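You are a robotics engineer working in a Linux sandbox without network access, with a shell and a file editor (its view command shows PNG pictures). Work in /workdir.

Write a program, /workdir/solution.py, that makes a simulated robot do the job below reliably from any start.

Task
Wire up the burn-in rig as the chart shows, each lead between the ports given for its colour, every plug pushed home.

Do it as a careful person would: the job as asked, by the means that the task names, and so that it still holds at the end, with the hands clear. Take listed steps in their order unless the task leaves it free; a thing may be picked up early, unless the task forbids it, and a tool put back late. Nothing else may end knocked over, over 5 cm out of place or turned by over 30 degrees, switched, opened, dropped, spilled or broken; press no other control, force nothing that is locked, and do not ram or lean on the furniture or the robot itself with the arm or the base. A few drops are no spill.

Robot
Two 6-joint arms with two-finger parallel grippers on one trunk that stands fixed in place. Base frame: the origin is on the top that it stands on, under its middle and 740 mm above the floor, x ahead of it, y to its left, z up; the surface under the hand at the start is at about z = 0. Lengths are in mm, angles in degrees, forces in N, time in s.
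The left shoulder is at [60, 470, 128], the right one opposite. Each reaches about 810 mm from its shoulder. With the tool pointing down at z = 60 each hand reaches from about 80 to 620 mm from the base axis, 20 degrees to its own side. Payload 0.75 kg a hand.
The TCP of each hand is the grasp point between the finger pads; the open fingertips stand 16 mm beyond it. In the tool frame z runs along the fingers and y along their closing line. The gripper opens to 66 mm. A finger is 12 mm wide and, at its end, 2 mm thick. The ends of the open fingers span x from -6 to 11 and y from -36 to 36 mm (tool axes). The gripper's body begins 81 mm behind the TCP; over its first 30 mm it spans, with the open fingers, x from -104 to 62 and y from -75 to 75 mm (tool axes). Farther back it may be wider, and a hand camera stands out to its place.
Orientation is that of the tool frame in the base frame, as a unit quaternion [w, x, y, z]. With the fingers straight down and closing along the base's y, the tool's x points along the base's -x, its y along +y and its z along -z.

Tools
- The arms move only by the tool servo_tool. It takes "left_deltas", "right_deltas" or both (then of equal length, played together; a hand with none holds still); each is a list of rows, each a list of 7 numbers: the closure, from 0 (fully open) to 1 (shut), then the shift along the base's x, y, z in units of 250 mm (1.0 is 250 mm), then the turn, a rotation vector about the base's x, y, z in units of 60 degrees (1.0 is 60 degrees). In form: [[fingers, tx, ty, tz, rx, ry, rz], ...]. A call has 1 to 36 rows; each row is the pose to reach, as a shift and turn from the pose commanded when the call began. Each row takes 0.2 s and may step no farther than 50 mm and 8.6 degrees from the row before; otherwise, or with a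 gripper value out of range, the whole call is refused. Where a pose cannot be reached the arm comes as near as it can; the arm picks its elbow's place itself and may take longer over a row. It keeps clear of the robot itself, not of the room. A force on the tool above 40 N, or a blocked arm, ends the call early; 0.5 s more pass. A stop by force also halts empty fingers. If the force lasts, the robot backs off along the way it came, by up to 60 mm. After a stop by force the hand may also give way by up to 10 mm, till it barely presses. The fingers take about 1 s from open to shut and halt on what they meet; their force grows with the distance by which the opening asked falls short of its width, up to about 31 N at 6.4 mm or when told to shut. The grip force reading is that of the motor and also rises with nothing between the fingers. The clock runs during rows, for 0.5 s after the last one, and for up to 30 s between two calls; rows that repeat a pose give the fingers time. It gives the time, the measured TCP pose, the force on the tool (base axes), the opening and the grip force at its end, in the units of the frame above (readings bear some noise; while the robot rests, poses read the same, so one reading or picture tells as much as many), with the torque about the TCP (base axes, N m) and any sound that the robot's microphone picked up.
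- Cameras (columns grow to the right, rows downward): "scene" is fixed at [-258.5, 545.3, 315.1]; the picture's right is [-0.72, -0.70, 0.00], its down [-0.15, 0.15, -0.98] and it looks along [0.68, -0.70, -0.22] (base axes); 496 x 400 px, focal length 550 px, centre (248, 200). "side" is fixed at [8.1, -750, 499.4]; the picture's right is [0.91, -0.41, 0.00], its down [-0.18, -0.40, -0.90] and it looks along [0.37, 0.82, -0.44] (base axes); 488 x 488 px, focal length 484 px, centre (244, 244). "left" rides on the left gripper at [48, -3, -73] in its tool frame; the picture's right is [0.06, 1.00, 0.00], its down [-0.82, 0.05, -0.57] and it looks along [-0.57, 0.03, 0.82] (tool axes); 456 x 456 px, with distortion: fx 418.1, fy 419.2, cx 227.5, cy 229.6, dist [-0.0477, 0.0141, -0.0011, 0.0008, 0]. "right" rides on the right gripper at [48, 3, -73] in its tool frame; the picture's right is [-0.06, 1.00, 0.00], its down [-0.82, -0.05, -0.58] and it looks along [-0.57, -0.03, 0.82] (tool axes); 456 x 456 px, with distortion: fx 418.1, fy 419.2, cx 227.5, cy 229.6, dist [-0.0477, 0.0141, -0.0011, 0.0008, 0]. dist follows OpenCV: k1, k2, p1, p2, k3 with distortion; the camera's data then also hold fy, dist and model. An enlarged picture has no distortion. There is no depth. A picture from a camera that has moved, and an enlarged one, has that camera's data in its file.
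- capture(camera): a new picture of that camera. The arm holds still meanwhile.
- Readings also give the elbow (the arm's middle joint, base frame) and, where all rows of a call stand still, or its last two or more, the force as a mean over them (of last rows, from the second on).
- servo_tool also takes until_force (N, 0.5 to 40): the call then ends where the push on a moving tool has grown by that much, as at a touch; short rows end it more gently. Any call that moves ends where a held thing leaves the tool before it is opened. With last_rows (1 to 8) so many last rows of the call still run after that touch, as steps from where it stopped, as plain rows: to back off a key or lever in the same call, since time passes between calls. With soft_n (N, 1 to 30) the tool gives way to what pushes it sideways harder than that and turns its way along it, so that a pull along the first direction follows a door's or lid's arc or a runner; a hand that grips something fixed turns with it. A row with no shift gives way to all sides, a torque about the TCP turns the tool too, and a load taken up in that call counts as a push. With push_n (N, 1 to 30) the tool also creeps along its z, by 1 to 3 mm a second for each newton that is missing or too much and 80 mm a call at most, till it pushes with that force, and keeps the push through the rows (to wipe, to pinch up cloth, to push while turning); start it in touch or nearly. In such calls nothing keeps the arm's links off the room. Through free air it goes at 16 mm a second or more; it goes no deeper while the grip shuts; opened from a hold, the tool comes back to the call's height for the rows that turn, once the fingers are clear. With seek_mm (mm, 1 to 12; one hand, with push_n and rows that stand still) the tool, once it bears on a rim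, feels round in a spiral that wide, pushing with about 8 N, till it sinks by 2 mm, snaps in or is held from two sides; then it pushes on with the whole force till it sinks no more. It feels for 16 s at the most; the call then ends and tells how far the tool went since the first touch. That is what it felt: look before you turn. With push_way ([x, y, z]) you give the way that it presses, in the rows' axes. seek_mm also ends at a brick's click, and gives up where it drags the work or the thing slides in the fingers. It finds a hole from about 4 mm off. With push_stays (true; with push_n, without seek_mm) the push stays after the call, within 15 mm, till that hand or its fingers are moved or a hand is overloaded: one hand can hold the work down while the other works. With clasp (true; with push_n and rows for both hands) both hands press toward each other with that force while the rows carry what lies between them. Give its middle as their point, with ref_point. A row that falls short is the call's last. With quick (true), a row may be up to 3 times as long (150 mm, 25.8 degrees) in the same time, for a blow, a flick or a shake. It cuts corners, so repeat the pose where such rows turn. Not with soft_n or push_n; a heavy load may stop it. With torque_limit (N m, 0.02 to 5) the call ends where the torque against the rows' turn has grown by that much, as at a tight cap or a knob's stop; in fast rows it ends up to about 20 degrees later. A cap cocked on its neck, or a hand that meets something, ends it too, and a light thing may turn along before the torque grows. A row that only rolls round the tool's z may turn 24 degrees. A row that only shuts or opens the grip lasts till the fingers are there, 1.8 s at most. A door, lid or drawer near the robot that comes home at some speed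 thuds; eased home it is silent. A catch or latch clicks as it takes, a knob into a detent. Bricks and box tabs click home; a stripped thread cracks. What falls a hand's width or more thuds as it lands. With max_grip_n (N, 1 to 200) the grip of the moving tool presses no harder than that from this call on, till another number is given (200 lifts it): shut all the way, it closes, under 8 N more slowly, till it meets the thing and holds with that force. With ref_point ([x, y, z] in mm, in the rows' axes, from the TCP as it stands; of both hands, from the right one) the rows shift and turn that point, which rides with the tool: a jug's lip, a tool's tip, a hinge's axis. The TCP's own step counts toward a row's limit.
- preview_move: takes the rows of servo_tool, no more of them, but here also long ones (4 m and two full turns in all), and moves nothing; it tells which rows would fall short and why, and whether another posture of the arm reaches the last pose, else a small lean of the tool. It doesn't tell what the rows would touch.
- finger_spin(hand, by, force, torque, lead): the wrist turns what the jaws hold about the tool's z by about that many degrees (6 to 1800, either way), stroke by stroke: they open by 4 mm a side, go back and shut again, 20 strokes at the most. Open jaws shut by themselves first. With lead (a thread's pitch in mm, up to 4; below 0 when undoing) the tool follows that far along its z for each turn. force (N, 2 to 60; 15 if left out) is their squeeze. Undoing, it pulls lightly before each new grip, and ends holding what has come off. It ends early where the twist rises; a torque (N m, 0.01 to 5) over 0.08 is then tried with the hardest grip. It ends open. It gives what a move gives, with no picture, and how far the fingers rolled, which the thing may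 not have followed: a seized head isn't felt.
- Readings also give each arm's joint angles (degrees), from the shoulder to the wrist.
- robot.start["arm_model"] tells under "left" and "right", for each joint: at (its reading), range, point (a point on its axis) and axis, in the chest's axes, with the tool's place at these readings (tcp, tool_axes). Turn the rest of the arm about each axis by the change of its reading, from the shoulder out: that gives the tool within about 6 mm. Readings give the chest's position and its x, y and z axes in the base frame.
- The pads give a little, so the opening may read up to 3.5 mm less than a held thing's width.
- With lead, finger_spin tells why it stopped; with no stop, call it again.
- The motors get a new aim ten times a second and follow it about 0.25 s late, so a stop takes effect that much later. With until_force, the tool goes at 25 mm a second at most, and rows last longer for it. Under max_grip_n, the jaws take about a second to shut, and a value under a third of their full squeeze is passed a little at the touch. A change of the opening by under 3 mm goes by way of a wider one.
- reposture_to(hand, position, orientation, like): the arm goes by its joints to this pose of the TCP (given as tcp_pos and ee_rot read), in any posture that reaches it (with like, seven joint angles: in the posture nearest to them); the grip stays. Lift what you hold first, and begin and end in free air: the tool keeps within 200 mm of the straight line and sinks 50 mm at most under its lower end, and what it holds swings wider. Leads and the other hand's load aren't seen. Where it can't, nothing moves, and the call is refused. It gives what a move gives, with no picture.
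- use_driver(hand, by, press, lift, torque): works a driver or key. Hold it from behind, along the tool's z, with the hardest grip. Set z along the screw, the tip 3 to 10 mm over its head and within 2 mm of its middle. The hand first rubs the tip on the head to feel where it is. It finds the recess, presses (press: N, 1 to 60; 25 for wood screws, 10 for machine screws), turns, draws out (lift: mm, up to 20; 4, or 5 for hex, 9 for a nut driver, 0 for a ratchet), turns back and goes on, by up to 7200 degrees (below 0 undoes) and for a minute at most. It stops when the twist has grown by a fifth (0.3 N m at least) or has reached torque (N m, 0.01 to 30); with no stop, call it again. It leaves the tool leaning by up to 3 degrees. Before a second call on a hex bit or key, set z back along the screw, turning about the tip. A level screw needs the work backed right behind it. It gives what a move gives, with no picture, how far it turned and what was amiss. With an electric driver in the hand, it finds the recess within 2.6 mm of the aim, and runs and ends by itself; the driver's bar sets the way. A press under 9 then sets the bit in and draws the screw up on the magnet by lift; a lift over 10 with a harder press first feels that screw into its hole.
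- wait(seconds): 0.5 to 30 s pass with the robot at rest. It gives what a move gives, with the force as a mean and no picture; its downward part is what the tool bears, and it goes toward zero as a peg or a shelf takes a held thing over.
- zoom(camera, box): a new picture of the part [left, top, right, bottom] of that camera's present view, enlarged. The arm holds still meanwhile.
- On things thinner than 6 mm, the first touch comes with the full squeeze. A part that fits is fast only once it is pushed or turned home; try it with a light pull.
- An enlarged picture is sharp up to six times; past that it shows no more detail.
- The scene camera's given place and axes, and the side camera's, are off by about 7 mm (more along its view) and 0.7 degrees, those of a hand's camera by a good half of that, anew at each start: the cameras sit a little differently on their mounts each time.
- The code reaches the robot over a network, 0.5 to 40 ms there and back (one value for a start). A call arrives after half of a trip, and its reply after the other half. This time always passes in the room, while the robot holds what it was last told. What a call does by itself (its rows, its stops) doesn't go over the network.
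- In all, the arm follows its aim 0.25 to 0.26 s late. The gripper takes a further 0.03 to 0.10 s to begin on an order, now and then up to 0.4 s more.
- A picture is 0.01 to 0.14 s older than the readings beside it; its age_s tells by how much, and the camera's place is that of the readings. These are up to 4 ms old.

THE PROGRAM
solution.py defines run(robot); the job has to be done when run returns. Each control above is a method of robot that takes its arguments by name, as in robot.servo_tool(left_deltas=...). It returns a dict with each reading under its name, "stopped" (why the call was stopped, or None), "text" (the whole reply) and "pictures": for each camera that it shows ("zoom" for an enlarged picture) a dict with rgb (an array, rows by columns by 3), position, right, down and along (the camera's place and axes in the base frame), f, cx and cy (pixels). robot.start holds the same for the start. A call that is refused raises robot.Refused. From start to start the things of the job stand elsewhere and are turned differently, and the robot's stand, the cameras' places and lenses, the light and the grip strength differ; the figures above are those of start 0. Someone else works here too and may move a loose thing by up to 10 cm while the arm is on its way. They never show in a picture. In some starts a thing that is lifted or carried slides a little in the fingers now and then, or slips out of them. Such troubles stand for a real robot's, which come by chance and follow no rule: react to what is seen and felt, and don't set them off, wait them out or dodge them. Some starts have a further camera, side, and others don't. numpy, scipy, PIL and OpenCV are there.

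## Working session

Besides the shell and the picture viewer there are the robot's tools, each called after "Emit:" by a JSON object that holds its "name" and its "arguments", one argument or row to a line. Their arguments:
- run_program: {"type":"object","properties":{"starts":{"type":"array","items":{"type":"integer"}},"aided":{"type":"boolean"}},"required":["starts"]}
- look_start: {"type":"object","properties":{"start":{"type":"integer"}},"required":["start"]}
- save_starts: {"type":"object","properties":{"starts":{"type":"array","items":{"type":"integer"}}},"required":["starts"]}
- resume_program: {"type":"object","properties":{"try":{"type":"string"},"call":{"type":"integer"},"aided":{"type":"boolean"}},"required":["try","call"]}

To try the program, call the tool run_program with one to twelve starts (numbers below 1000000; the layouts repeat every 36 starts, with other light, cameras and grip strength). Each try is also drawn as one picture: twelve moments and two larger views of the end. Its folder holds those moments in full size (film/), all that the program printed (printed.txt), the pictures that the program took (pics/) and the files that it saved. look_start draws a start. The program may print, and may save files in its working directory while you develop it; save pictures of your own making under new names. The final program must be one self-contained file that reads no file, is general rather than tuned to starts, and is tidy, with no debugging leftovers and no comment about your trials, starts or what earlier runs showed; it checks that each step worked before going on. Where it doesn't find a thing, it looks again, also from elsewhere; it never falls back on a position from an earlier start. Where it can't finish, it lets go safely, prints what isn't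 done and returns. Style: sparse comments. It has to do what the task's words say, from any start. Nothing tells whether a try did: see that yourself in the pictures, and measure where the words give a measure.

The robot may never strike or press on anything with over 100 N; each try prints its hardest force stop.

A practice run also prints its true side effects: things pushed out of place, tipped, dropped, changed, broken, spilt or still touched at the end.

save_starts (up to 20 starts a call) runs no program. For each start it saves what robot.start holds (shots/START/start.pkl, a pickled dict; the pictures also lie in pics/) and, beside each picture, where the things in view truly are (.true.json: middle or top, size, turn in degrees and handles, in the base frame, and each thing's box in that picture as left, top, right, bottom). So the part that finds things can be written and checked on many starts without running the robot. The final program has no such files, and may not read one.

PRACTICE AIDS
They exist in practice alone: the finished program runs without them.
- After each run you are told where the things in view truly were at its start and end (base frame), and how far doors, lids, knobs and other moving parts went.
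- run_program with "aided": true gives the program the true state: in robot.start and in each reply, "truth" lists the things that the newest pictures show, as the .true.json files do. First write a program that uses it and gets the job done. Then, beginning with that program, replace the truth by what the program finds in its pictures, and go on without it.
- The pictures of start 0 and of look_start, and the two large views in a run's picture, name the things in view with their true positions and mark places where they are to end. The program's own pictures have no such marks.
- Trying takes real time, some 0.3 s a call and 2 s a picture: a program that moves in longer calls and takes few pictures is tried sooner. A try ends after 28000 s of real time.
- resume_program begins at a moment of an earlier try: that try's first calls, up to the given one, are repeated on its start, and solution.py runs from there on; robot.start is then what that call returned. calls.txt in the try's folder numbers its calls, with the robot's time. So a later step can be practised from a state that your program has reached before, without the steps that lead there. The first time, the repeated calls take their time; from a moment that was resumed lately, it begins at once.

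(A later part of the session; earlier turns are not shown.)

```bash
cd /workdir; cat src/c_arm.py
```

```text
def finger_points(gap, depths):
    """Points along the outer edges of both fingers, in the hand's frame."""
    return np.array([[x, side * (gap / 2 + THICKENING * d), TIP_Z - d] for side in (-1, 1) for d in depths
                     for x in (TIP_FRONT - WIDENING * d, TIP_BACK + WIDENING * d)])


BULK = np.vstack([lattice((-104, -50, 0, 62), (-75, -25, 25, 75), (-81, -111)).reshape(-1, 3),
                  lattice([66], (-30, 0, 30), [-60])[0, :, 0], lattice([82], (-30, 0, 30), [-80])[0, :, 0]])


def skyline(P):
    """How high the rig, the units on its docks and the chart behind it stand under some points."""
    x, y = P[..., 0], P[..., 1]
    return np.maximum(np.select([x > 16, x > -3], [64, RIG_TOP + 1]) * (abs(y) < 295), (x - 95) * 4)


def headroom(T, gap, margin=8):
    """How far a hand at this pose is above the bench and the rig; its body and camera keep a margin."""
    fingers, bulk = carry(T, finger_points(gap, range(0, 90, 6))), carry(T, BULK)
    plugs = 30 * (bulk[:, 0] > -50)
    return min((fingers[:, 2] - skyline(fingers)).min(), (bulk[:, 2] - np.maximum(skyline(bulk), plugs)).min() - margin)


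class Arm:
    """One arm: its kinematics, its calibration against the rig, and moves that allow for joint friction."""

    JOINTS = [0, 1, 3, 4, 5, 6]
    # spread of the unknowns: base pose, camera mount, joint zeros, joint gains
    SPREAD = np.r_[300, 300, 6, 0.5, 0.5, 15, 3, 3, 3, 0.4, 0.4, 0.4, 1, 0.7, 0.7, 2, 2, 2, [0.005] * 6]
    # why the arm trails its command: offset of the commanded pose, joint friction, sag, and a rest that drifts
    LAG = np.r_[[0] * 6, 0.17, 0.97, 0.46, 0.19, 0.24, 0.26, 0.28, 0.13, 0.3, [0] * 6]
    LAG_SPREAD = np.r_[2, 2, 3, 1.2, 1, 0.3, 0.04, 0.15, 0.08, 0.05, 0.06, 0.05, 0.05, 0.05, 0.3, [0.05] * 6]
    STIFFNESS = np.array([1.7, 4.5, 4.5, 2, 3, 2])

    def __init__(self, robot, side):
        self.robot, self.side, self.sign = robot, side, 1 if side == 'left' else -1
        start = robot.start
        model = start['arm_model'][side]
        chest = pose(start['chest position'], np.array(start['chest axes']).T)
        self.home = np.array(model['at'])[self.JOINTS]
        self.limits = np.array(model['range'])[self.JOINTS]
        self.points = carry(chest, model['point'])[self.JOINTS]
        axes = np.array(model['axis'])[self.JOINTS] @ chest[:3, :3].T
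        self.axes = axes / norm(axes)[:, None]
        self.tool = pose(carry(chest, model['tcp']),
                         Rotation.from_matrix(chest[:3, :3] @ np.array(model['tool_axes']).T).as_matrix())
        self.closure = 0.0
        self.read(start)
        self.command = moved(self.reported, 8 * Z)
        self.lag, self.lag_spread = self.LAG.copy(), np.diag(self.LAG_SPREAD ** 2)
        self.mount = inverse(self.reported) @ View(start['pictures'][side]).reported
        self.camera_in_hand = self.mount
        self.fixes, self.x = [], np.zeros(len(self.SPREAD))

    def chain(self, q):
        """The TCP's pose in the base frame and its Jacobian."""
        T, axes, points = np.eye(4), [], []
        for axis, point, angle in zip(self.axes, self.points, q - self.home):
            axes.append(T[:3, :3] @ axis)
            points.append(carry(T, point))
            R = turn(axis * angle)
            T = T @ pose(point - R @ point, R)
        T = T @ self.tool
        return T, np.r_[np.radians(np.cross(axes, T[:3, 3] - points)).T, np.transpose(axes)]

    def camera(self, q):
        """The camera's calibrated pose, with its Jacobians for the joints and for the calibration."""
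        x, q0 = self.x, q - self.home
        T, J = self.chain(q + x[12:18] + x[18:] * q0)
        B = turn(x[3:6])
        T = pose(x[:3], B) @ T
        C = T @ moved(self.mount, x[6:12])
        spin = B @ J[3:]
        J = np.r_[B @ J[:3] + np.radians(np.cross(spin.T, C[:3, 3] - T[:3, 3])).T, spin]
        base = np.eye(6)
        base[:3, 3:] = np.radians(np.cross(np.eye(3), C[:3, 3] - x[:3])).T
        return C, J, np.c_[base, np.kron(np.eye(2), T[:3, :3]), J, J * q0]

    def hand_at(self, q):
        C, J, _ = self.camera(q)
        H = C @ inverse(self.camera_in_hand)
        return H, np.r_[J[:3] + np.radians(np.cross(J[3:].T, H[:3, 3] - C[:3, 3])).T, J[3:]]

    @property
    def base(self):
        return pose(self.x[:3], turn(self.x[3:6]))

    @property
    def hand(self):
        return self.hand_at(self.q)[0]

    def solve(self, T, q, model=None):
        """Joint angles near q for a pose, and what is left of the distance."""
        q, weight = np.array(q, float), np.array([1, 1, 1, 4, 4, 4.0])
        for _ in range(30):
            now, J = (model or self.hand_at)(q)
            miss, J = between(now, T) * weight, J * weight[:, None]
            if norm(miss) < 0.005:
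                break
            step = np.linalg.solve(J.T @ J + 1e-3 * np.eye(6), J.T @ miss)
            q += step * min(1, 20 / abs(step).max())
        return q, norm(miss)

    def posture(self, T, elbow=36):
        """Joint angles for a pose, or None if it is not comfortably within reach."""
        wrist = carry(inverse(self.base) @ T @ inverse(self.tool), self.points[4])
        if norm(wrist - self.points[1]) > 615:
            return None
        facing = np.degrees(np.arctan2(-T[0, 1], T[1, 1]))
        q, miss = self.solve(T, [50, 15, 95, 0, 70, 50 + self.sign * facing])
        q[5] = wrap(q[5])
        inside = (q > self.limits[:, 0] + 5).all() and (q < self.limits[:, 1] - 5).all()
        return q if miss < 0.1 and inside and elbow < q[2] < 160 and q[4] > 15 and abs(q[3]) < 100 else None

    def reaches(self, *poses):
        return all(self.posture(T) is not None for T in poses)

    def read(self, reply):
        self.reply = reply
        w, *v = reply[self.side + '_ee_rot']
        self.reported = pose(reply[self.side + '_tcp_pos'], Rotation.from_quat([*v, w]).as_matrix())
        self.q = self.solve(self.reported, np.array(reply[self.side + '_joint angles'])[self.JOINTS], self.chain)[0]
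        self.gap = reply[self.side + '_finger_gap']

    @property
    def force(self):
        return turn(self.x[3:6]) @ self.reply.get(self.side + '_mean force', self.reply[self.side + '_ft_force'])

    def calibrate(self, view, information):
        spread = np.linalg.inv(information) + np.diag([0.2, 0.2, 0.2, 0.05, 0.05, 0.05]) ** 2
        if not self.fixes:
            base = view.T @ inverse(view.reported)
            self.x[:6] = between(np.eye(4), base)
        self.fixes.append((view.q, view.T, np.linalg.cholesky(np.linalg.inv(spread)).T))
        for _ in range(4 if len(self.fixes) < 6 else 1):
            H, g = np.diag(self.SPREAD ** -2), -self.x / self.SPREAD ** 2
            for q, T, W in self.fixes[-80:]:
                C, _, G = self.camera(q)
                A, r = W @ G, W @ between(C, T)
                weight = 1 / (1 + r @ r / 60) if len(self.fixes) > 8 else 1
                H, g = H + weight * A.T @ A, g + weight * A.T @ r
            self.x = self.x + np.linalg.solve(H, g)

    def view(self, picture):
        view = View(picture)
        view.q = self.solve(view.reported @ inverse(self.mount), self.q, self.chain)[0]
        view.T = self.camera(view.q)[0]
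        view.hand = view.T @ inverse(self.camera_in_hand)
        view.hide_fingers(self.gap)
        return view

    def look(self, picture=None):
        """A picture from the hand's camera, which also refines the calibration where it shows the rig."""
        view = self.view(picture or self.robot.capture(camera=self.side)['pictures'][self.side])
        if self.fixes:
            view.marks, information = locate(view, (30, 5, 3) if len(self.fixes) < 5 else (6, 3))
        else:
            view.marks, information = search_rig(view)
        if len(view.marks) >= 5:
            self.calibrate(view, information)
        view.T = self.camera(view.q)[0]
        view.hand = view.T @ inverse(self.camera_in_hand)
        return view

    def vantage(self, place, distance, lean, yaw):
        """The pose of the hand whose camera sees a place from this direction, just clear of the fingers."""
        R = attitude(lean - 27, yaw)
        return pose(place - distance * attitude(lean, yaw)[:, 2] - R @ self.camera_in_hand[:3, 3], R)

    def find_fingers(self, views):
        """Place the camera on the hand by the open fingertips in its pictures."""
        pixels = finger_corners(views)
        tips = np.array([[x, y, TIP_Z] for y in (-GAP / 2, GAP / 2) for x in (TIP_FRONT, TIP_BACK)])
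        guess = moved(self.mount, np.r_[0, 0, 0, self.x[9:12]])
        fit = least_squares(lambda d: np.r_[(views[0].px(tips, moved(guess, d)) - pixels).ravel() / 0.5,
                                            d / [5, 5, 5, 0.3, 0.3, 0.3]], np.zeros(6))
        if abs(fit.fun).max() > 4:
            return False
        self.camera_in_hand = moved(guess, fit.x)
        return True

    def send(self, poses, **options):
        rows = [[float(self.closure), *(between(self.command, T) / [250, 250, 250, 60, 60, 60]).tolist()]
                for T in poses]
        self.read(self.robot.servo_tool(**{self.side + '_deltas': rows}, **options))
        self.command = poses[-1]
        if self.reply['stopped'] or 'push_n' in options:
            self.command = self.aim(self.q, np.zeros(6))
            self.lag_spread[:6, :6] += np.diag([10, 10, 10, 2, 2, 2]) ** 2

    def lag_terms(self, q, way):
        T, J = self.chain(q)
        lever = np.degrees(J[2] - 100 * np.radians(np.cross(J[3:].T, T[:3, 2])[:, 2])) / 100
        return np.c_[-np.linalg.pinv(J) @ block_diag(np.eye(3), T[:3, :3]), np.diag(way),
                     np.diag(lever)[:, [1, 2, 4]], np.eye(6)]

    def aim(self, q, way):
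        """The pose to command for the joints to come to rest at q, sliding in the given ways."""
        return self.chain(q + self.lag_terms(q, way) @ self.lag)[0]

    def follow(self, path, hold=0, learn=True, **options):
        """Run through joint angles, and learn from where the arm ends up."""
        steps = np.diff([self.q, *path], axis=0)
        ways = np.tanh(steps / 0.03)
        aims = [self.aim(q, way) for q, way in zip(path, ways)]
        self.send(aims + aims[-1:] * hold, **options)
        if self.reply['stopped'] or not learn:
            return
        P, H, miss = self.lag_spread, self.lag_terms(path[-1], ways[-1]), path[-1] - self.q
        kept = np.r_[[1] * 15, [np.exp(-0.05 - abs(steps.sum(0)).max() / 20)] * 6]
        P = P * np.outer(kept, kept) + np.diag((1 - kept ** 2) * 0.12 ** 2)
        miss, self.lag = miss + H @ (self.lag * (1 - kept)), self.lag * kept
        noise = 0.1 + min(0.15, 0.05 * abs(steps[-1]).max()) + self.LAG[6:12] * np.exp(-abs(steps[-2:].sum(0)) / 0.08)
        S = H @ P @ H.T + np.diag(noise ** 2)
        if miss @ np.linalg.solve(S, miss) > 60:
            P[:6, :6] += np.diag([10, 10, 10, 2, 2, 2]) ** 2
            S = H @ P @ H.T + np.diag(noise ** 2)
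        gain = np.linalg.solve(S, H @ P).T
        self.lag, self.lag_spread = self.lag + gain @ miss, P - gain @ H @ P
        self.command = pose(self.command[:3, 3] + self.lag[:3], self.command[:3, :3] @ turn(self.lag[3:6]))
        self.lag[:6] = 0

    def line(self, A, B, q, speed):
        d = between(A, B)
        n = int(np.ceil(max(norm(d[:3]) / (0.2 * speed), norm(d[3:]) / 6, 0.5)))
        path = []
        for k in range(1, n + 1):
            q, miss = self.solve(moved(A, d * k / n), q)
            if miss > 0.5:
                raise Trouble('out of reach')
            path.append(q)
        return path

    def play(self, path, hold=0, **options):
        for k in range(0, len(path), 30):
            self.follow(np.array(path[k:k + 30]), hold=hold if k + 30 >= len(path) else 0, **options)
            if self.reply['stopped']:
                raise Trouble(f'the {self.side} arm was stopped: {self.reply["stopped"]}')

    def move(self, *poses, speed=150, **options):
        """Go in straight lines through poses of the hand."""
        path = [self.q]
        for A, B in zip([self.hand, *poses], poses):
            path += self.line(A, B, path[-1], speed)
        self.play(path[1:], **options)

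    def travel(self, T, speed=190, above=45):
        """Go to a pose by the joints, well above the bench and the rig on the way."""
        goal = self.posture(T, elbow=25)
        if goal is None:
            raise Trouble('out of reach')
        shares = np.linspace(0, 1, 25)
        path = self.q + (goal - self.q) * shares[:, None]
        poses = [self.hand_at(q)[0] for q in path]
        room = np.array([headroom(P, max(self.gap, GAP * (1 - self.closure)), -20) for P in poses])
        wanted = np.minimum(above, np.minimum(room[0] + 150 * shares, room[-1] + 150 * (1 - shares)))
        lifts = (np.maximum(wanted - room, 0)[:, None] - 200 * abs(shares - shares[:, None])).max(0)
        path = [self.q, *(self.solve(moved(P, Z * up), q)[0] for P, q, up in zip(poses, path, lifts)), goal]
        poses = [self.hand_at(q)[0] for q in path]
        steps = np.array([between(A, B) for A, B in zip(poses, poses[1:])])
        times = np.r_[0, np.cumsum(np.max([norm(steps[:, :3]) / (0.2 * speed), norm(steps[:, 3:]) / 6,
                                           abs(np.diff(path, axis=0)).max(1) / 12], 0) + 1e-6)]
        ticks = np.cumsum([0.5, *[1] * int(times[-1]), 0.5, 0.2])
        self.play(np.transpose([np.interp(ticks / ticks[-1] * times[-1], times, q) for q in np.transpose(path)]), hold=1)

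    def arrive(self, T, way, run=4.0):
        """Come to a pose with a short run-up along way, so that every joint slides in from a known side."""
        q = self.solve(T, self.q)[0]
        d = q - self.solve(moved(T, -run * way), q)[0]
        d = np.sign(d) * np.maximum(abs(d), [0.2, 0.35, 0.35, 0.4, 0.4, 0.4])
        lead_in = self.line(self.hand, self.hand_at(q - 1.15 * d)[0], self.q, 50)
        self.play([*lead_in, *(q - d * np.array([1.15, 0.55, 0.2, 0])[:, None])])
        return between(self.hand, T)

    def press(self, T, force):
        """Aim at a pose and lean on whatever is in the way with a further force."""
        q = self.solve(T, self.q)[0]
        give = np.degrees(self.hand_at(q)[1][:3]).T @ force / 1000 / self.STIFFNESS
        way = np.tanh((q - self.solve(moved(T, -unit(force)), q)[0]) / 0.03)
        goal = between(self.command, self.aim(q + give, way))
        self.send([moved(self.command, goal * share) for share in (0.35, 0.7, 1, 1)])

    def grip(self, gap, rows=1, **options):
        self.closure = float(np.clip(1 - gap / GAP, 0, 1))
        self.send([self.command] * rows, **options)
```

```bash
cd /workdir; cat src/d_plug.py src/e_clutter.py
```

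```text
class Plug:
    """A plug at pose T: origin where the metal tip leaves the body, x along the tip, y across the wide side."""

    def __init__(self, colour, kind, T):
        self.colour, self.kind, self.T = colour, kind, T
        self.length, self.width, self.height, self.radius, self.tip = PLUGS[kind]
        self.core = np.array([self.length, self.width, self.height]) / 2 - self.radius
        self.centre = -X * self.length / 2
        self.middle = carry(T, self.centre)
        self.yaw = np.degrees(np.arctan2(T[1, 0], T[0, 0]))
        self.on_edge = 'usb' in kind and abs(T[2, 1]) > 0.7
        self.match = self.fill = 0.0

    def at(self, T):
        return Plug(self.colour, self.kind, T)

    def shifted(self, d):
        """Its pose after a small move about its middle, in its own axes."""
        R = turn(d[3:])
        return self.T @ pose(d[:3] + self.centre - R @ self.centre, R)

    @cached_property
    def skin(self):
        """Points all over its body."""
        P = lattice(np.linspace(-1, 1, 13), *[np.linspace(-1, 1, 5)] * 2).reshape(-1, 3)
        P = P[abs(P).max(1) == 1] * (self.core + self.radius)
        inner = P.clip(-self.core, self.core)
        return carry(self.T, self.centre + inner + self.radius * unit(P - inner))

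    def boot_radius(self, x):
        return np.interp(x + self.length, [-BOOT, 0], [2.2, 3.2])

    def clearance(self, P):
        """Distance of points in its own frame from its body and boot."""
        out = abs(P - self.centre) - self.core
        body = norm(np.maximum(out, 0)) + np.minimum(out.max(-1), 0) - self.radius
        x = np.clip(P[..., 0], -self.length - BOOT, -self.length)
        return np.minimum(body, norm(P - x[..., None] * X) - self.boot_radius(x))

    def outline(self, eye, step):
        """Points and normals of its outline as seen from eye, all in its own frame."""
        corners = self.centre + self.core * lattice(*[(-1, 1)] * 3).reshape(8, 3)
        along = unit(self.centre - eye)
        flat = (corners - eye) / ((corners - eye) @ along)[:, None] @ np.linalg.svd([along])[2][1:].T
        a = corners[cv2.convexHull(flat.astype(np.float32), returnPoints=False).ravel()]
        b = np.roll(a, -1, 0)
        n = unit(np.cross(a - eye, b - eye))
        n *= np.sign(((a - self.centre) * n).sum(1, keepdims=True))
        points, normals = [a], [unit(n + np.roll(n, 1, 0))]
        for k, count in enumerate(np.ceil(norm(b - a) / step).astype(int)):
            points.append(a[k] + (b[k] - a[k]) * (np.arange(count)[:, None] + 0.5) / count)
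            normals.append(np.tile(n[k], (count, 1)))
        normals = np.vstack(normals)
        points = np.vstack(points) + self.radius * normals
        x = np.arange(-self.length - BOOT + 1, -self.length - 1, step)[:, None]
        for side in unit(np.cross([X, -X], eye)):
            points = np.vstack([points, x * X + self.boot_radius(x) * side])
            normals = np.vstack([normals, 0 * x + side])
        rays = (points + normals)[:, None] + unit(points - eye)[:, None] * np.arange(-21, 22, 3)[:, None]
        free = self.clearance(rays).min(1) > 0.5
        return points[free], normals[free]

    def edges(self, view, reach):
        """Outline points, where the picture shows them within reach mm, and their normals in mm per pixel."""
        P, N = self.outline(carry(inverse(self.T), view.T[:3, 3]), 1.2)
        uv = view.px(carry(self.T, P))
        n = view.px(carry(self.T, P + N)) - uv
        shown = view.shows(uv + n) & view.shows(uv - n)
        P, uv, n = P[shown], uv[shown], n[shown]
        steps = np.linspace(-reach, reach, 41)
        fall = -np.gradient(sample(view.contrast(self.colour), uv[:, None] + steps[:, None] * n[:, None]), steps, axis=1)
        k = (fall * (1 - 0.5 * (steps / reach) ** 2)).argmax(1).clip(1, 39)
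        before, top, after = (fall[np.arange(len(k)), k + i] for i in (-1, 0, 1))
        uv = uv + n * (steps[k] + peak(before, top, after).clip(-1, 1) * reach / 20)[:, None]
        return P, uv, n / norm(n)[:, None] ** 2 * ramp(top, 0.08, 0.4)[:, None]

    def fitted(self, views, spread, reaches=(3.5, 2, 1.2)):
        """The plug moved, by about spread at most, to where its outline meets the edges in the views."""
        d, plug = np.zeros(6), self
        for reach in reaches:
            edges = [plug.edges(view, reach) for view in views]

            def misses(d):
                T = self.shifted(d)
                return np.concatenate([((v.px(carry(T, P)) - uv) * n).sum(1) for v, (P, uv, n) in zip(views, edges)])

            miss = misses(d)
            J = np.array([misses(d + e) - miss for e in np.eye(6) * 0.05]).T / 0.05
            prior = np.diag((0.5 / np.array(spread)) ** 2)
            for scale in reach * np.array([0.6, 0.4, 0.3, 0.2, 0.2, 0.2]):
                W = J.T / (1 + (miss / scale) ** 2)
                step = -np.linalg.solve(W @ J + prior, W @ miss + prior @ d)
                d, miss = d + step, miss + J @ step
            plug = self.at(self.shifted(d))
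        sharp = np.concatenate([norm(n) > 0 for _, _, n in edges])
        plug.match = (sharp & (abs(miss) < 0.5)).sum() / max(len(miss), 30)
        plug.fill = plug.filled(views)
        return plug

    def filled(self, views):
        """How much of its body shows in its colour, where nothing else is in front, without spilling over."""
        P = carry(self.T, self.centre + self.core * lattice(np.linspace(-1, 1, 9), *[(-1, 0, 1)] * 2).reshape(-1, 3))
        own = sum(sample(v.paints[self.colour], v.px(P)) @ v.shows(v.px(P)) for v in views)
        bare = sum(sample(v.bare, v.px(P)) @ v.shows(v.px(P)) for v in views)
        spill = []
        for view in views:
            points, normals = self.outline(carry(inverse(self.T), view.T[:3, 3]), 3)
            uv = view.px(carry(self.T, points + 4.5 * normals))
            spill.extend(sample(view.paints[self.colour], uv)[view.shows(uv)])
        return min(own / max(own + bare, 0.5 * len(P)), 1.2 - 2 * sum(spill) / max(len(spill), 1))


def spot(views, colour, kind, place, roll=0):
    """The best match for a plug lying near a place, and its score."""
    plug = Plug(colour, kind, np.eye(4))
    z = (plug.width if roll else plug.height) / 2
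    grid = lattice(np.arange(-plug.length - BOOT, 5, 1.6), np.arange(-16, 16.1, 1.6), [0]).reshape(-1, 3)
    turns = np.array([turn(Z * yaw) for yaw in range(0, 360, 10)])
    shifts = lattice(*[np.arange(-8, 9, 2)] * 2, [z]).reshape(-1, 3) + [*place[:2], 0]
    cells = (grid - plug.centre) @ turns.transpose(0, 2, 1)
    cells = (cells[:, None, :, :2] + (shifts[:, None, :2] - place[:2]) + 48)[..., ::-1].astype(np.float32)
    score = weight = 0
    for view in views:
        uv = view.px(lattice(*[np.arange(-48, 49)] * 2, [z])[:, :, 0] + [*place[:2], 0])
        shown = view.shows(uv)
        seen = shown[34:63, 34:63].mean()
        if seen < 0.5:
            continue
        rays = (view.T[:3, 3] - shifts.mean(0)) @ turns
        rays = grid[:, None] + (rays / rays[:, 2:])[:, None, None] * np.linspace(-z + 1.5, z - 1.5, 3)[:, None]
        gap = plug.clearance(rays @ turn(X * roll)).min(-1)
        inside, around = ramp(gap, 0.5, -1) * np.where(grid[:, 0] < -plug.length - 2, 2, 1), ramp(gap, 0, 1.5) * (gap < 4)
        own, bare = (sample(sample(image, uv) * shown, cells) for image in (view.paints[colour], view.bare))
        score = score + ((own - bare) @ inside[..., None] - own @ around[..., None])[..., 0] / inside.sum(1).mean()
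        weight += seen
    if not weight:
        return plug, 0.0
    k, j = np.unravel_index(score.argmax(), score.shape)
    return plug.at(pose(shifts[j] - turns[k] @ plug.centre, turns[k] @ turn(X * roll))), score[k, j] / weight


def blobs(views, colour, middle, reach):
    """Places on the bench where the views show a lump of this colour."""
    grid = lattice(np.arange(middle[0] - reach, min(middle[0] + reach, -8), 1.5),
                   np.arange(middle[1] - reach, middle[1] + reach, 1.5), [5])[:, :, 0]
    total = count = 0
    for view in views:
        uv = view.px(grid)
        shown = view.shows(uv) * ramp(unit(view.T[:3, 3] - grid)[..., 2], 0.4, 0.6)
        total, count = total + sample(view.paints[colour], uv) * shown, count + shown
    lumps = cv2.GaussianBlur(total / np.maximum(count, 0.8), (0, 0), 3.5)
    tops = (lumps == ndimage.maximum_filter(lumps, 13)) & (lumps > 0.42)
    return grid[tops][np.argsort(-lumps[tops])][:6]


def find_plugs(views, colour, middle, reach):
    """The plugs of this colour that lie on the bench within reach of a place, the surest first."""
    kinds = {PORTS[port][0] for port in CHART[colour]}
    found = []
    for place in blobs(views, colour, middle, reach):
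        for kind in kinds:
            for roll in (0, 90) if 'usb' in kind else (0,):
                plug, score = spot(views, colour, kind, place, roll)
                if score > 0.3:
                    plug = plug.fitted(views, [5, 5, 1, 5, 3, 10])
                    plug.score = score
                    found.append((plug.match * plug.fill + 0.3 * score - roll / 1000, plug))
    plugs = []
    for _, plug in sorted(found, key=lambda f: -f[0]):
        if plug.match > 0.45 and plug.fill > 0.6 and all(norm(plug.middle - p.middle) > 13 for p in plugs):
            plugs.append(plug)
    return plugs


def cable_points(views, colour, grid, pixels, plugs):
    """The points of the grid that lie in the middle of a cable of this colour in the views."""
    values = []
    for view, uv in zip(views, pixels):
        scale = norm(view.T[:3, 3] - grid.mean(0)) / view.f[0]
        others = np.max([p for c, p in view.paints.items() if c != colour], 0) > 0.5
        blind = view.hidden.copy()
        blind[[0, -1]] = blind[:, [0, -1]] = True
        for plug in plugs:
            if plug.colour == colour:
                blind |= view.covered(plug.skin, 1.2 / scale)
        own = (view.paints[colour] > 0.5) & ~blind & ~others
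        inside, outside = (cv2.distanceTransform(m.astype(np.uint8), cv2.DIST_L2, 5) * scale for m in (own, ~own))
        blind |= cv2.dilate((inside > 5).astype(np.uint8), np.ones([int(11 / scale)] * 2)) > 0
        value = np.clip(cv2.GaussianBlur(np.minimum(inside - outside, 1.8), (0, 0), 0.8) + 0.3, -4, 2)
        values.append(sample(np.where(blind, 0, np.where(others, np.maximum(value, -0.3), value)), uv))
    values = np.array(values)
    kept = np.flatnonzero((values.sum(0) > 2.4 + 0.2 * len(views)) & ((values > 1.2).sum(0) >= 2))
    score, votes = values[:, kept].sum(0), values[:, kept] > 0.5
    wins = np.zeros(len(kept))
    for view, uv, vote in zip(views, pixels, votes):
        best = np.zeros(view.grey.shape, np.float32)
        at = tuple(np.rint(uv[kept][vote]).astype(int).T[::-1])
        np.maximum.at(best, at, score[vote])
        wins[vote] += score[vote] > 0.87 * cv2.dilate(best, np.ones((5, 5)))[at]
    points = grid[kept[wins >= np.maximum(2, votes.sum(0) - 1)]]
    tree = KDTree(points)
    count, pieces = connected_components(tree.sparse_distance_matrix(tree, 3))
    spans = np.array([norm(np.ptp(points[pieces == k], axis=0)) for k in range(count)])
    return points[spans[pieces] > 9]


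class Grasp:
    """Where the hand goes to take hold of something, how wide it opens, and how much speaks against it."""

    def __init__(self, place, yaw, tilt, low, gap, cost):
        R = attitude(tilt, yaw)
        pad = np.array([*place[:2], low + (TIP_BACK - TIP_FRONT) / 2 * abs(R[2, 0])])
        self.T = pose(pad - R @ [(TIP_FRONT + TIP_BACK) / 2, 0, TIP_Z], R)
        self.yaw, self.tilt, self.low, self.gap, self.cost = yaw, tilt, low, gap, cost
        self.hover = moved(self.T, -24 * R[:, 2] + 12 * Z)


class Clutter:
    """What lies around a place: points along the cables' middles, and the plugs."""

    def __init__(self, views, middle, plugs, reach=70):
        self.views, self.plugs = views, plugs
        grid = lattice(np.arange(middle[0] - reach, min(middle[0] + reach, -12)),
                       np.arange(middle[1] - reach, middle[1] + reach), np.arange(CABLE, 34)).reshape(-1, 3)
        pixels = [view.px(grid).astype(np.float32) for view in views]
        cables = [cable_points(views, colour, grid, pixels, plugs) for colour in COLOURS]
        colours, points = np.repeat(COLOURS, [len(c) for c in cables]), np.vstack(cables)
        real = np.ones(len(points), bool)
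        for plug in plugs:
            local = carry(inverse(plug.T), points)
            real &= plug.clearance(local) > np.where(colours == plug.colour, 1.4, 0.3)
            metal = norm(np.maximum(abs(local - X * plug.tip / 2) - np.r_[plug.tip, HOLES[plug.kind]] / 2, 0))
            real &= ~np.isin(colours, ['black', 'white']) | (metal > 0.5)
        self.colours, self.points = colours[real], points[real]

    def obstacles(self, plug):
        """All points but those of this plug and its boot, with their colours and radii."""
        local = carry(inverse(plug.T), self.points)
        behind = -local[:, 0] - plug.length
        own = (self.colours == plug.colour) & (behind > -1) & (behind < 18) & (abs(local[:, 1]) < 5)
        others = [p for p in self.plugs if p is not plug]
        return (np.vstack([self.points[~own], *(p.skin for p in others)]),
                np.concatenate([self.colours[~own], *([p.colour] * len(p.skin) for p in others)]),
                np.concatenate([np.full((~own).sum(), CABLE), *(np.zeros(len(p.skin)) for p in others)]))

    def hindrance(self, grasp, points, radii):
        """For each point, how badly the fingers would meet it: from brushing it aside to catching it."""
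        x, y, z = carry(inverse(grasp.T), points).T
        depth = np.maximum(TIP_Z - z, 0)
        beside = np.maximum(TIP_FRONT - x, x - TIP_BACK) - WIDENING * depth
        met = ramp(np.maximum(beside - 0.7, z - TIP_Z) - radii, 0.5, -1.2)
        out = abs(y) - grasp.gap / 2
        brushed = ramp(out - THICKENING * depth - radii, 1.5, -2) * np.where(radii > 0, 0.8, 1.5)
        return met * (brushed + 5 * ramp(out, 1.8, 0))

    def grasps(self, plug):
        """Ways to take the plug by its body, the best first."""
        points, colours, radii = self.obstacles(plug)
        near = norm(points - plug.middle) < 45
        points, colours, radii = points[near], colours[near], radii[near]
        width, height = (plug.height, plug.width) if plug.on_edge else (plug.width, plug.height)
        x, y, z = ((points - plug.T[:3, 3]) @ turn(Z * plug.yaw)).T
        on_top = 5 * ramp(abs(y) - width / 2 * (x < 1), 2, 0) * ramp(x, plug.tip + 1, plug.tip - 2) * (z > 1.5)
        found = []
        for tilt, flip, along, high, left, right in product((25, 15, 32, 3), (0, 180), (0, -5, 5), (0, 1.8, 3.3),
                                                            (6, 4, 2.5), (6, 4, 2.5)):
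            place = carry(plug.T, plug.centre + along * X)
            cost = (0.012 * abs(tilt - 25) + flip / 120 + 0.06 * abs(along) + (0.12 + 0.008 * tilt) * high
                    + 0.03 * ((6 - left) ** 2 + (6 - right) ** 2))
            grasp = Grasp(place + turn(Z * plug.yaw) @ Y * (left - right) / 2, plug.yaw + flip, tilt,
                          max(place[2] - height / 2 - 0.5, 0) + 0.8 + high, width + left + right, cost)
            harm = np.maximum(self.hindrance(grasp, points, radii), on_top * (x > along - plug.length / 2))
            grasp.harm = np.sort(np.r_[0, 0, 0, harm])[-3:].mean()
            grasp.cost += grasp.harm
            grasp.blocker = (colours[harm.argmax()], points[harm.argmax()]) if grasp.harm else None
            found.append(grasp)
        return sorted(found, key=lambda g: g.cost)

    def pinches(self, colour, near, reach):
        """Ways to take this lead by its cable close to a point, the best first."""
        cable = self.points[self.colours == colour]
        skins = np.vstack([p.skin for p in self.plugs])
        found = []
        for seed in cable[norm(cable - near) < reach][::5]:
            piece = cable[norm(cable - seed) < 7]
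            place = piece.mean(0)
            _, spread, axes = np.linalg.svd(piece - place, full_matrices=False)
            if len(piece) < 8 or spread[0] < 2.2 * spread[1] or abs(axes[0, 2]) > 0.6:
                continue
            others = (self.colours != colour) | (norm(np.cross(self.points - place, axes[0])) > 4.5)
            points = np.vstack([self.points[others], skins])
            radii = np.r_[np.full(others.sum(), CABLE), np.zeros(len(skins))]
            for flip, tilt, gap in product((0, 180), (3, 15, 28), (14, 9)):
                yaw = wrap(np.degrees(np.arctan2(axes[0, 1], axes[0, 0])) + flip)
                grasp = Grasp(place, yaw, tilt, max(place[2] - 3.2, -0.3), gap,
                              0.04 * norm(place - near) + 0.02 * tilt + 0.06 * (14 - gap) + abs(yaw) / 300)
                grasp.harm = np.sort(self.hindrance(grasp, points, radii))[-3:].mean()
                grasp.cost += grasp.harm
                grasp.place = place
                found.append(grasp)
        return sorted(found, key=lambda g: g.cost)
```

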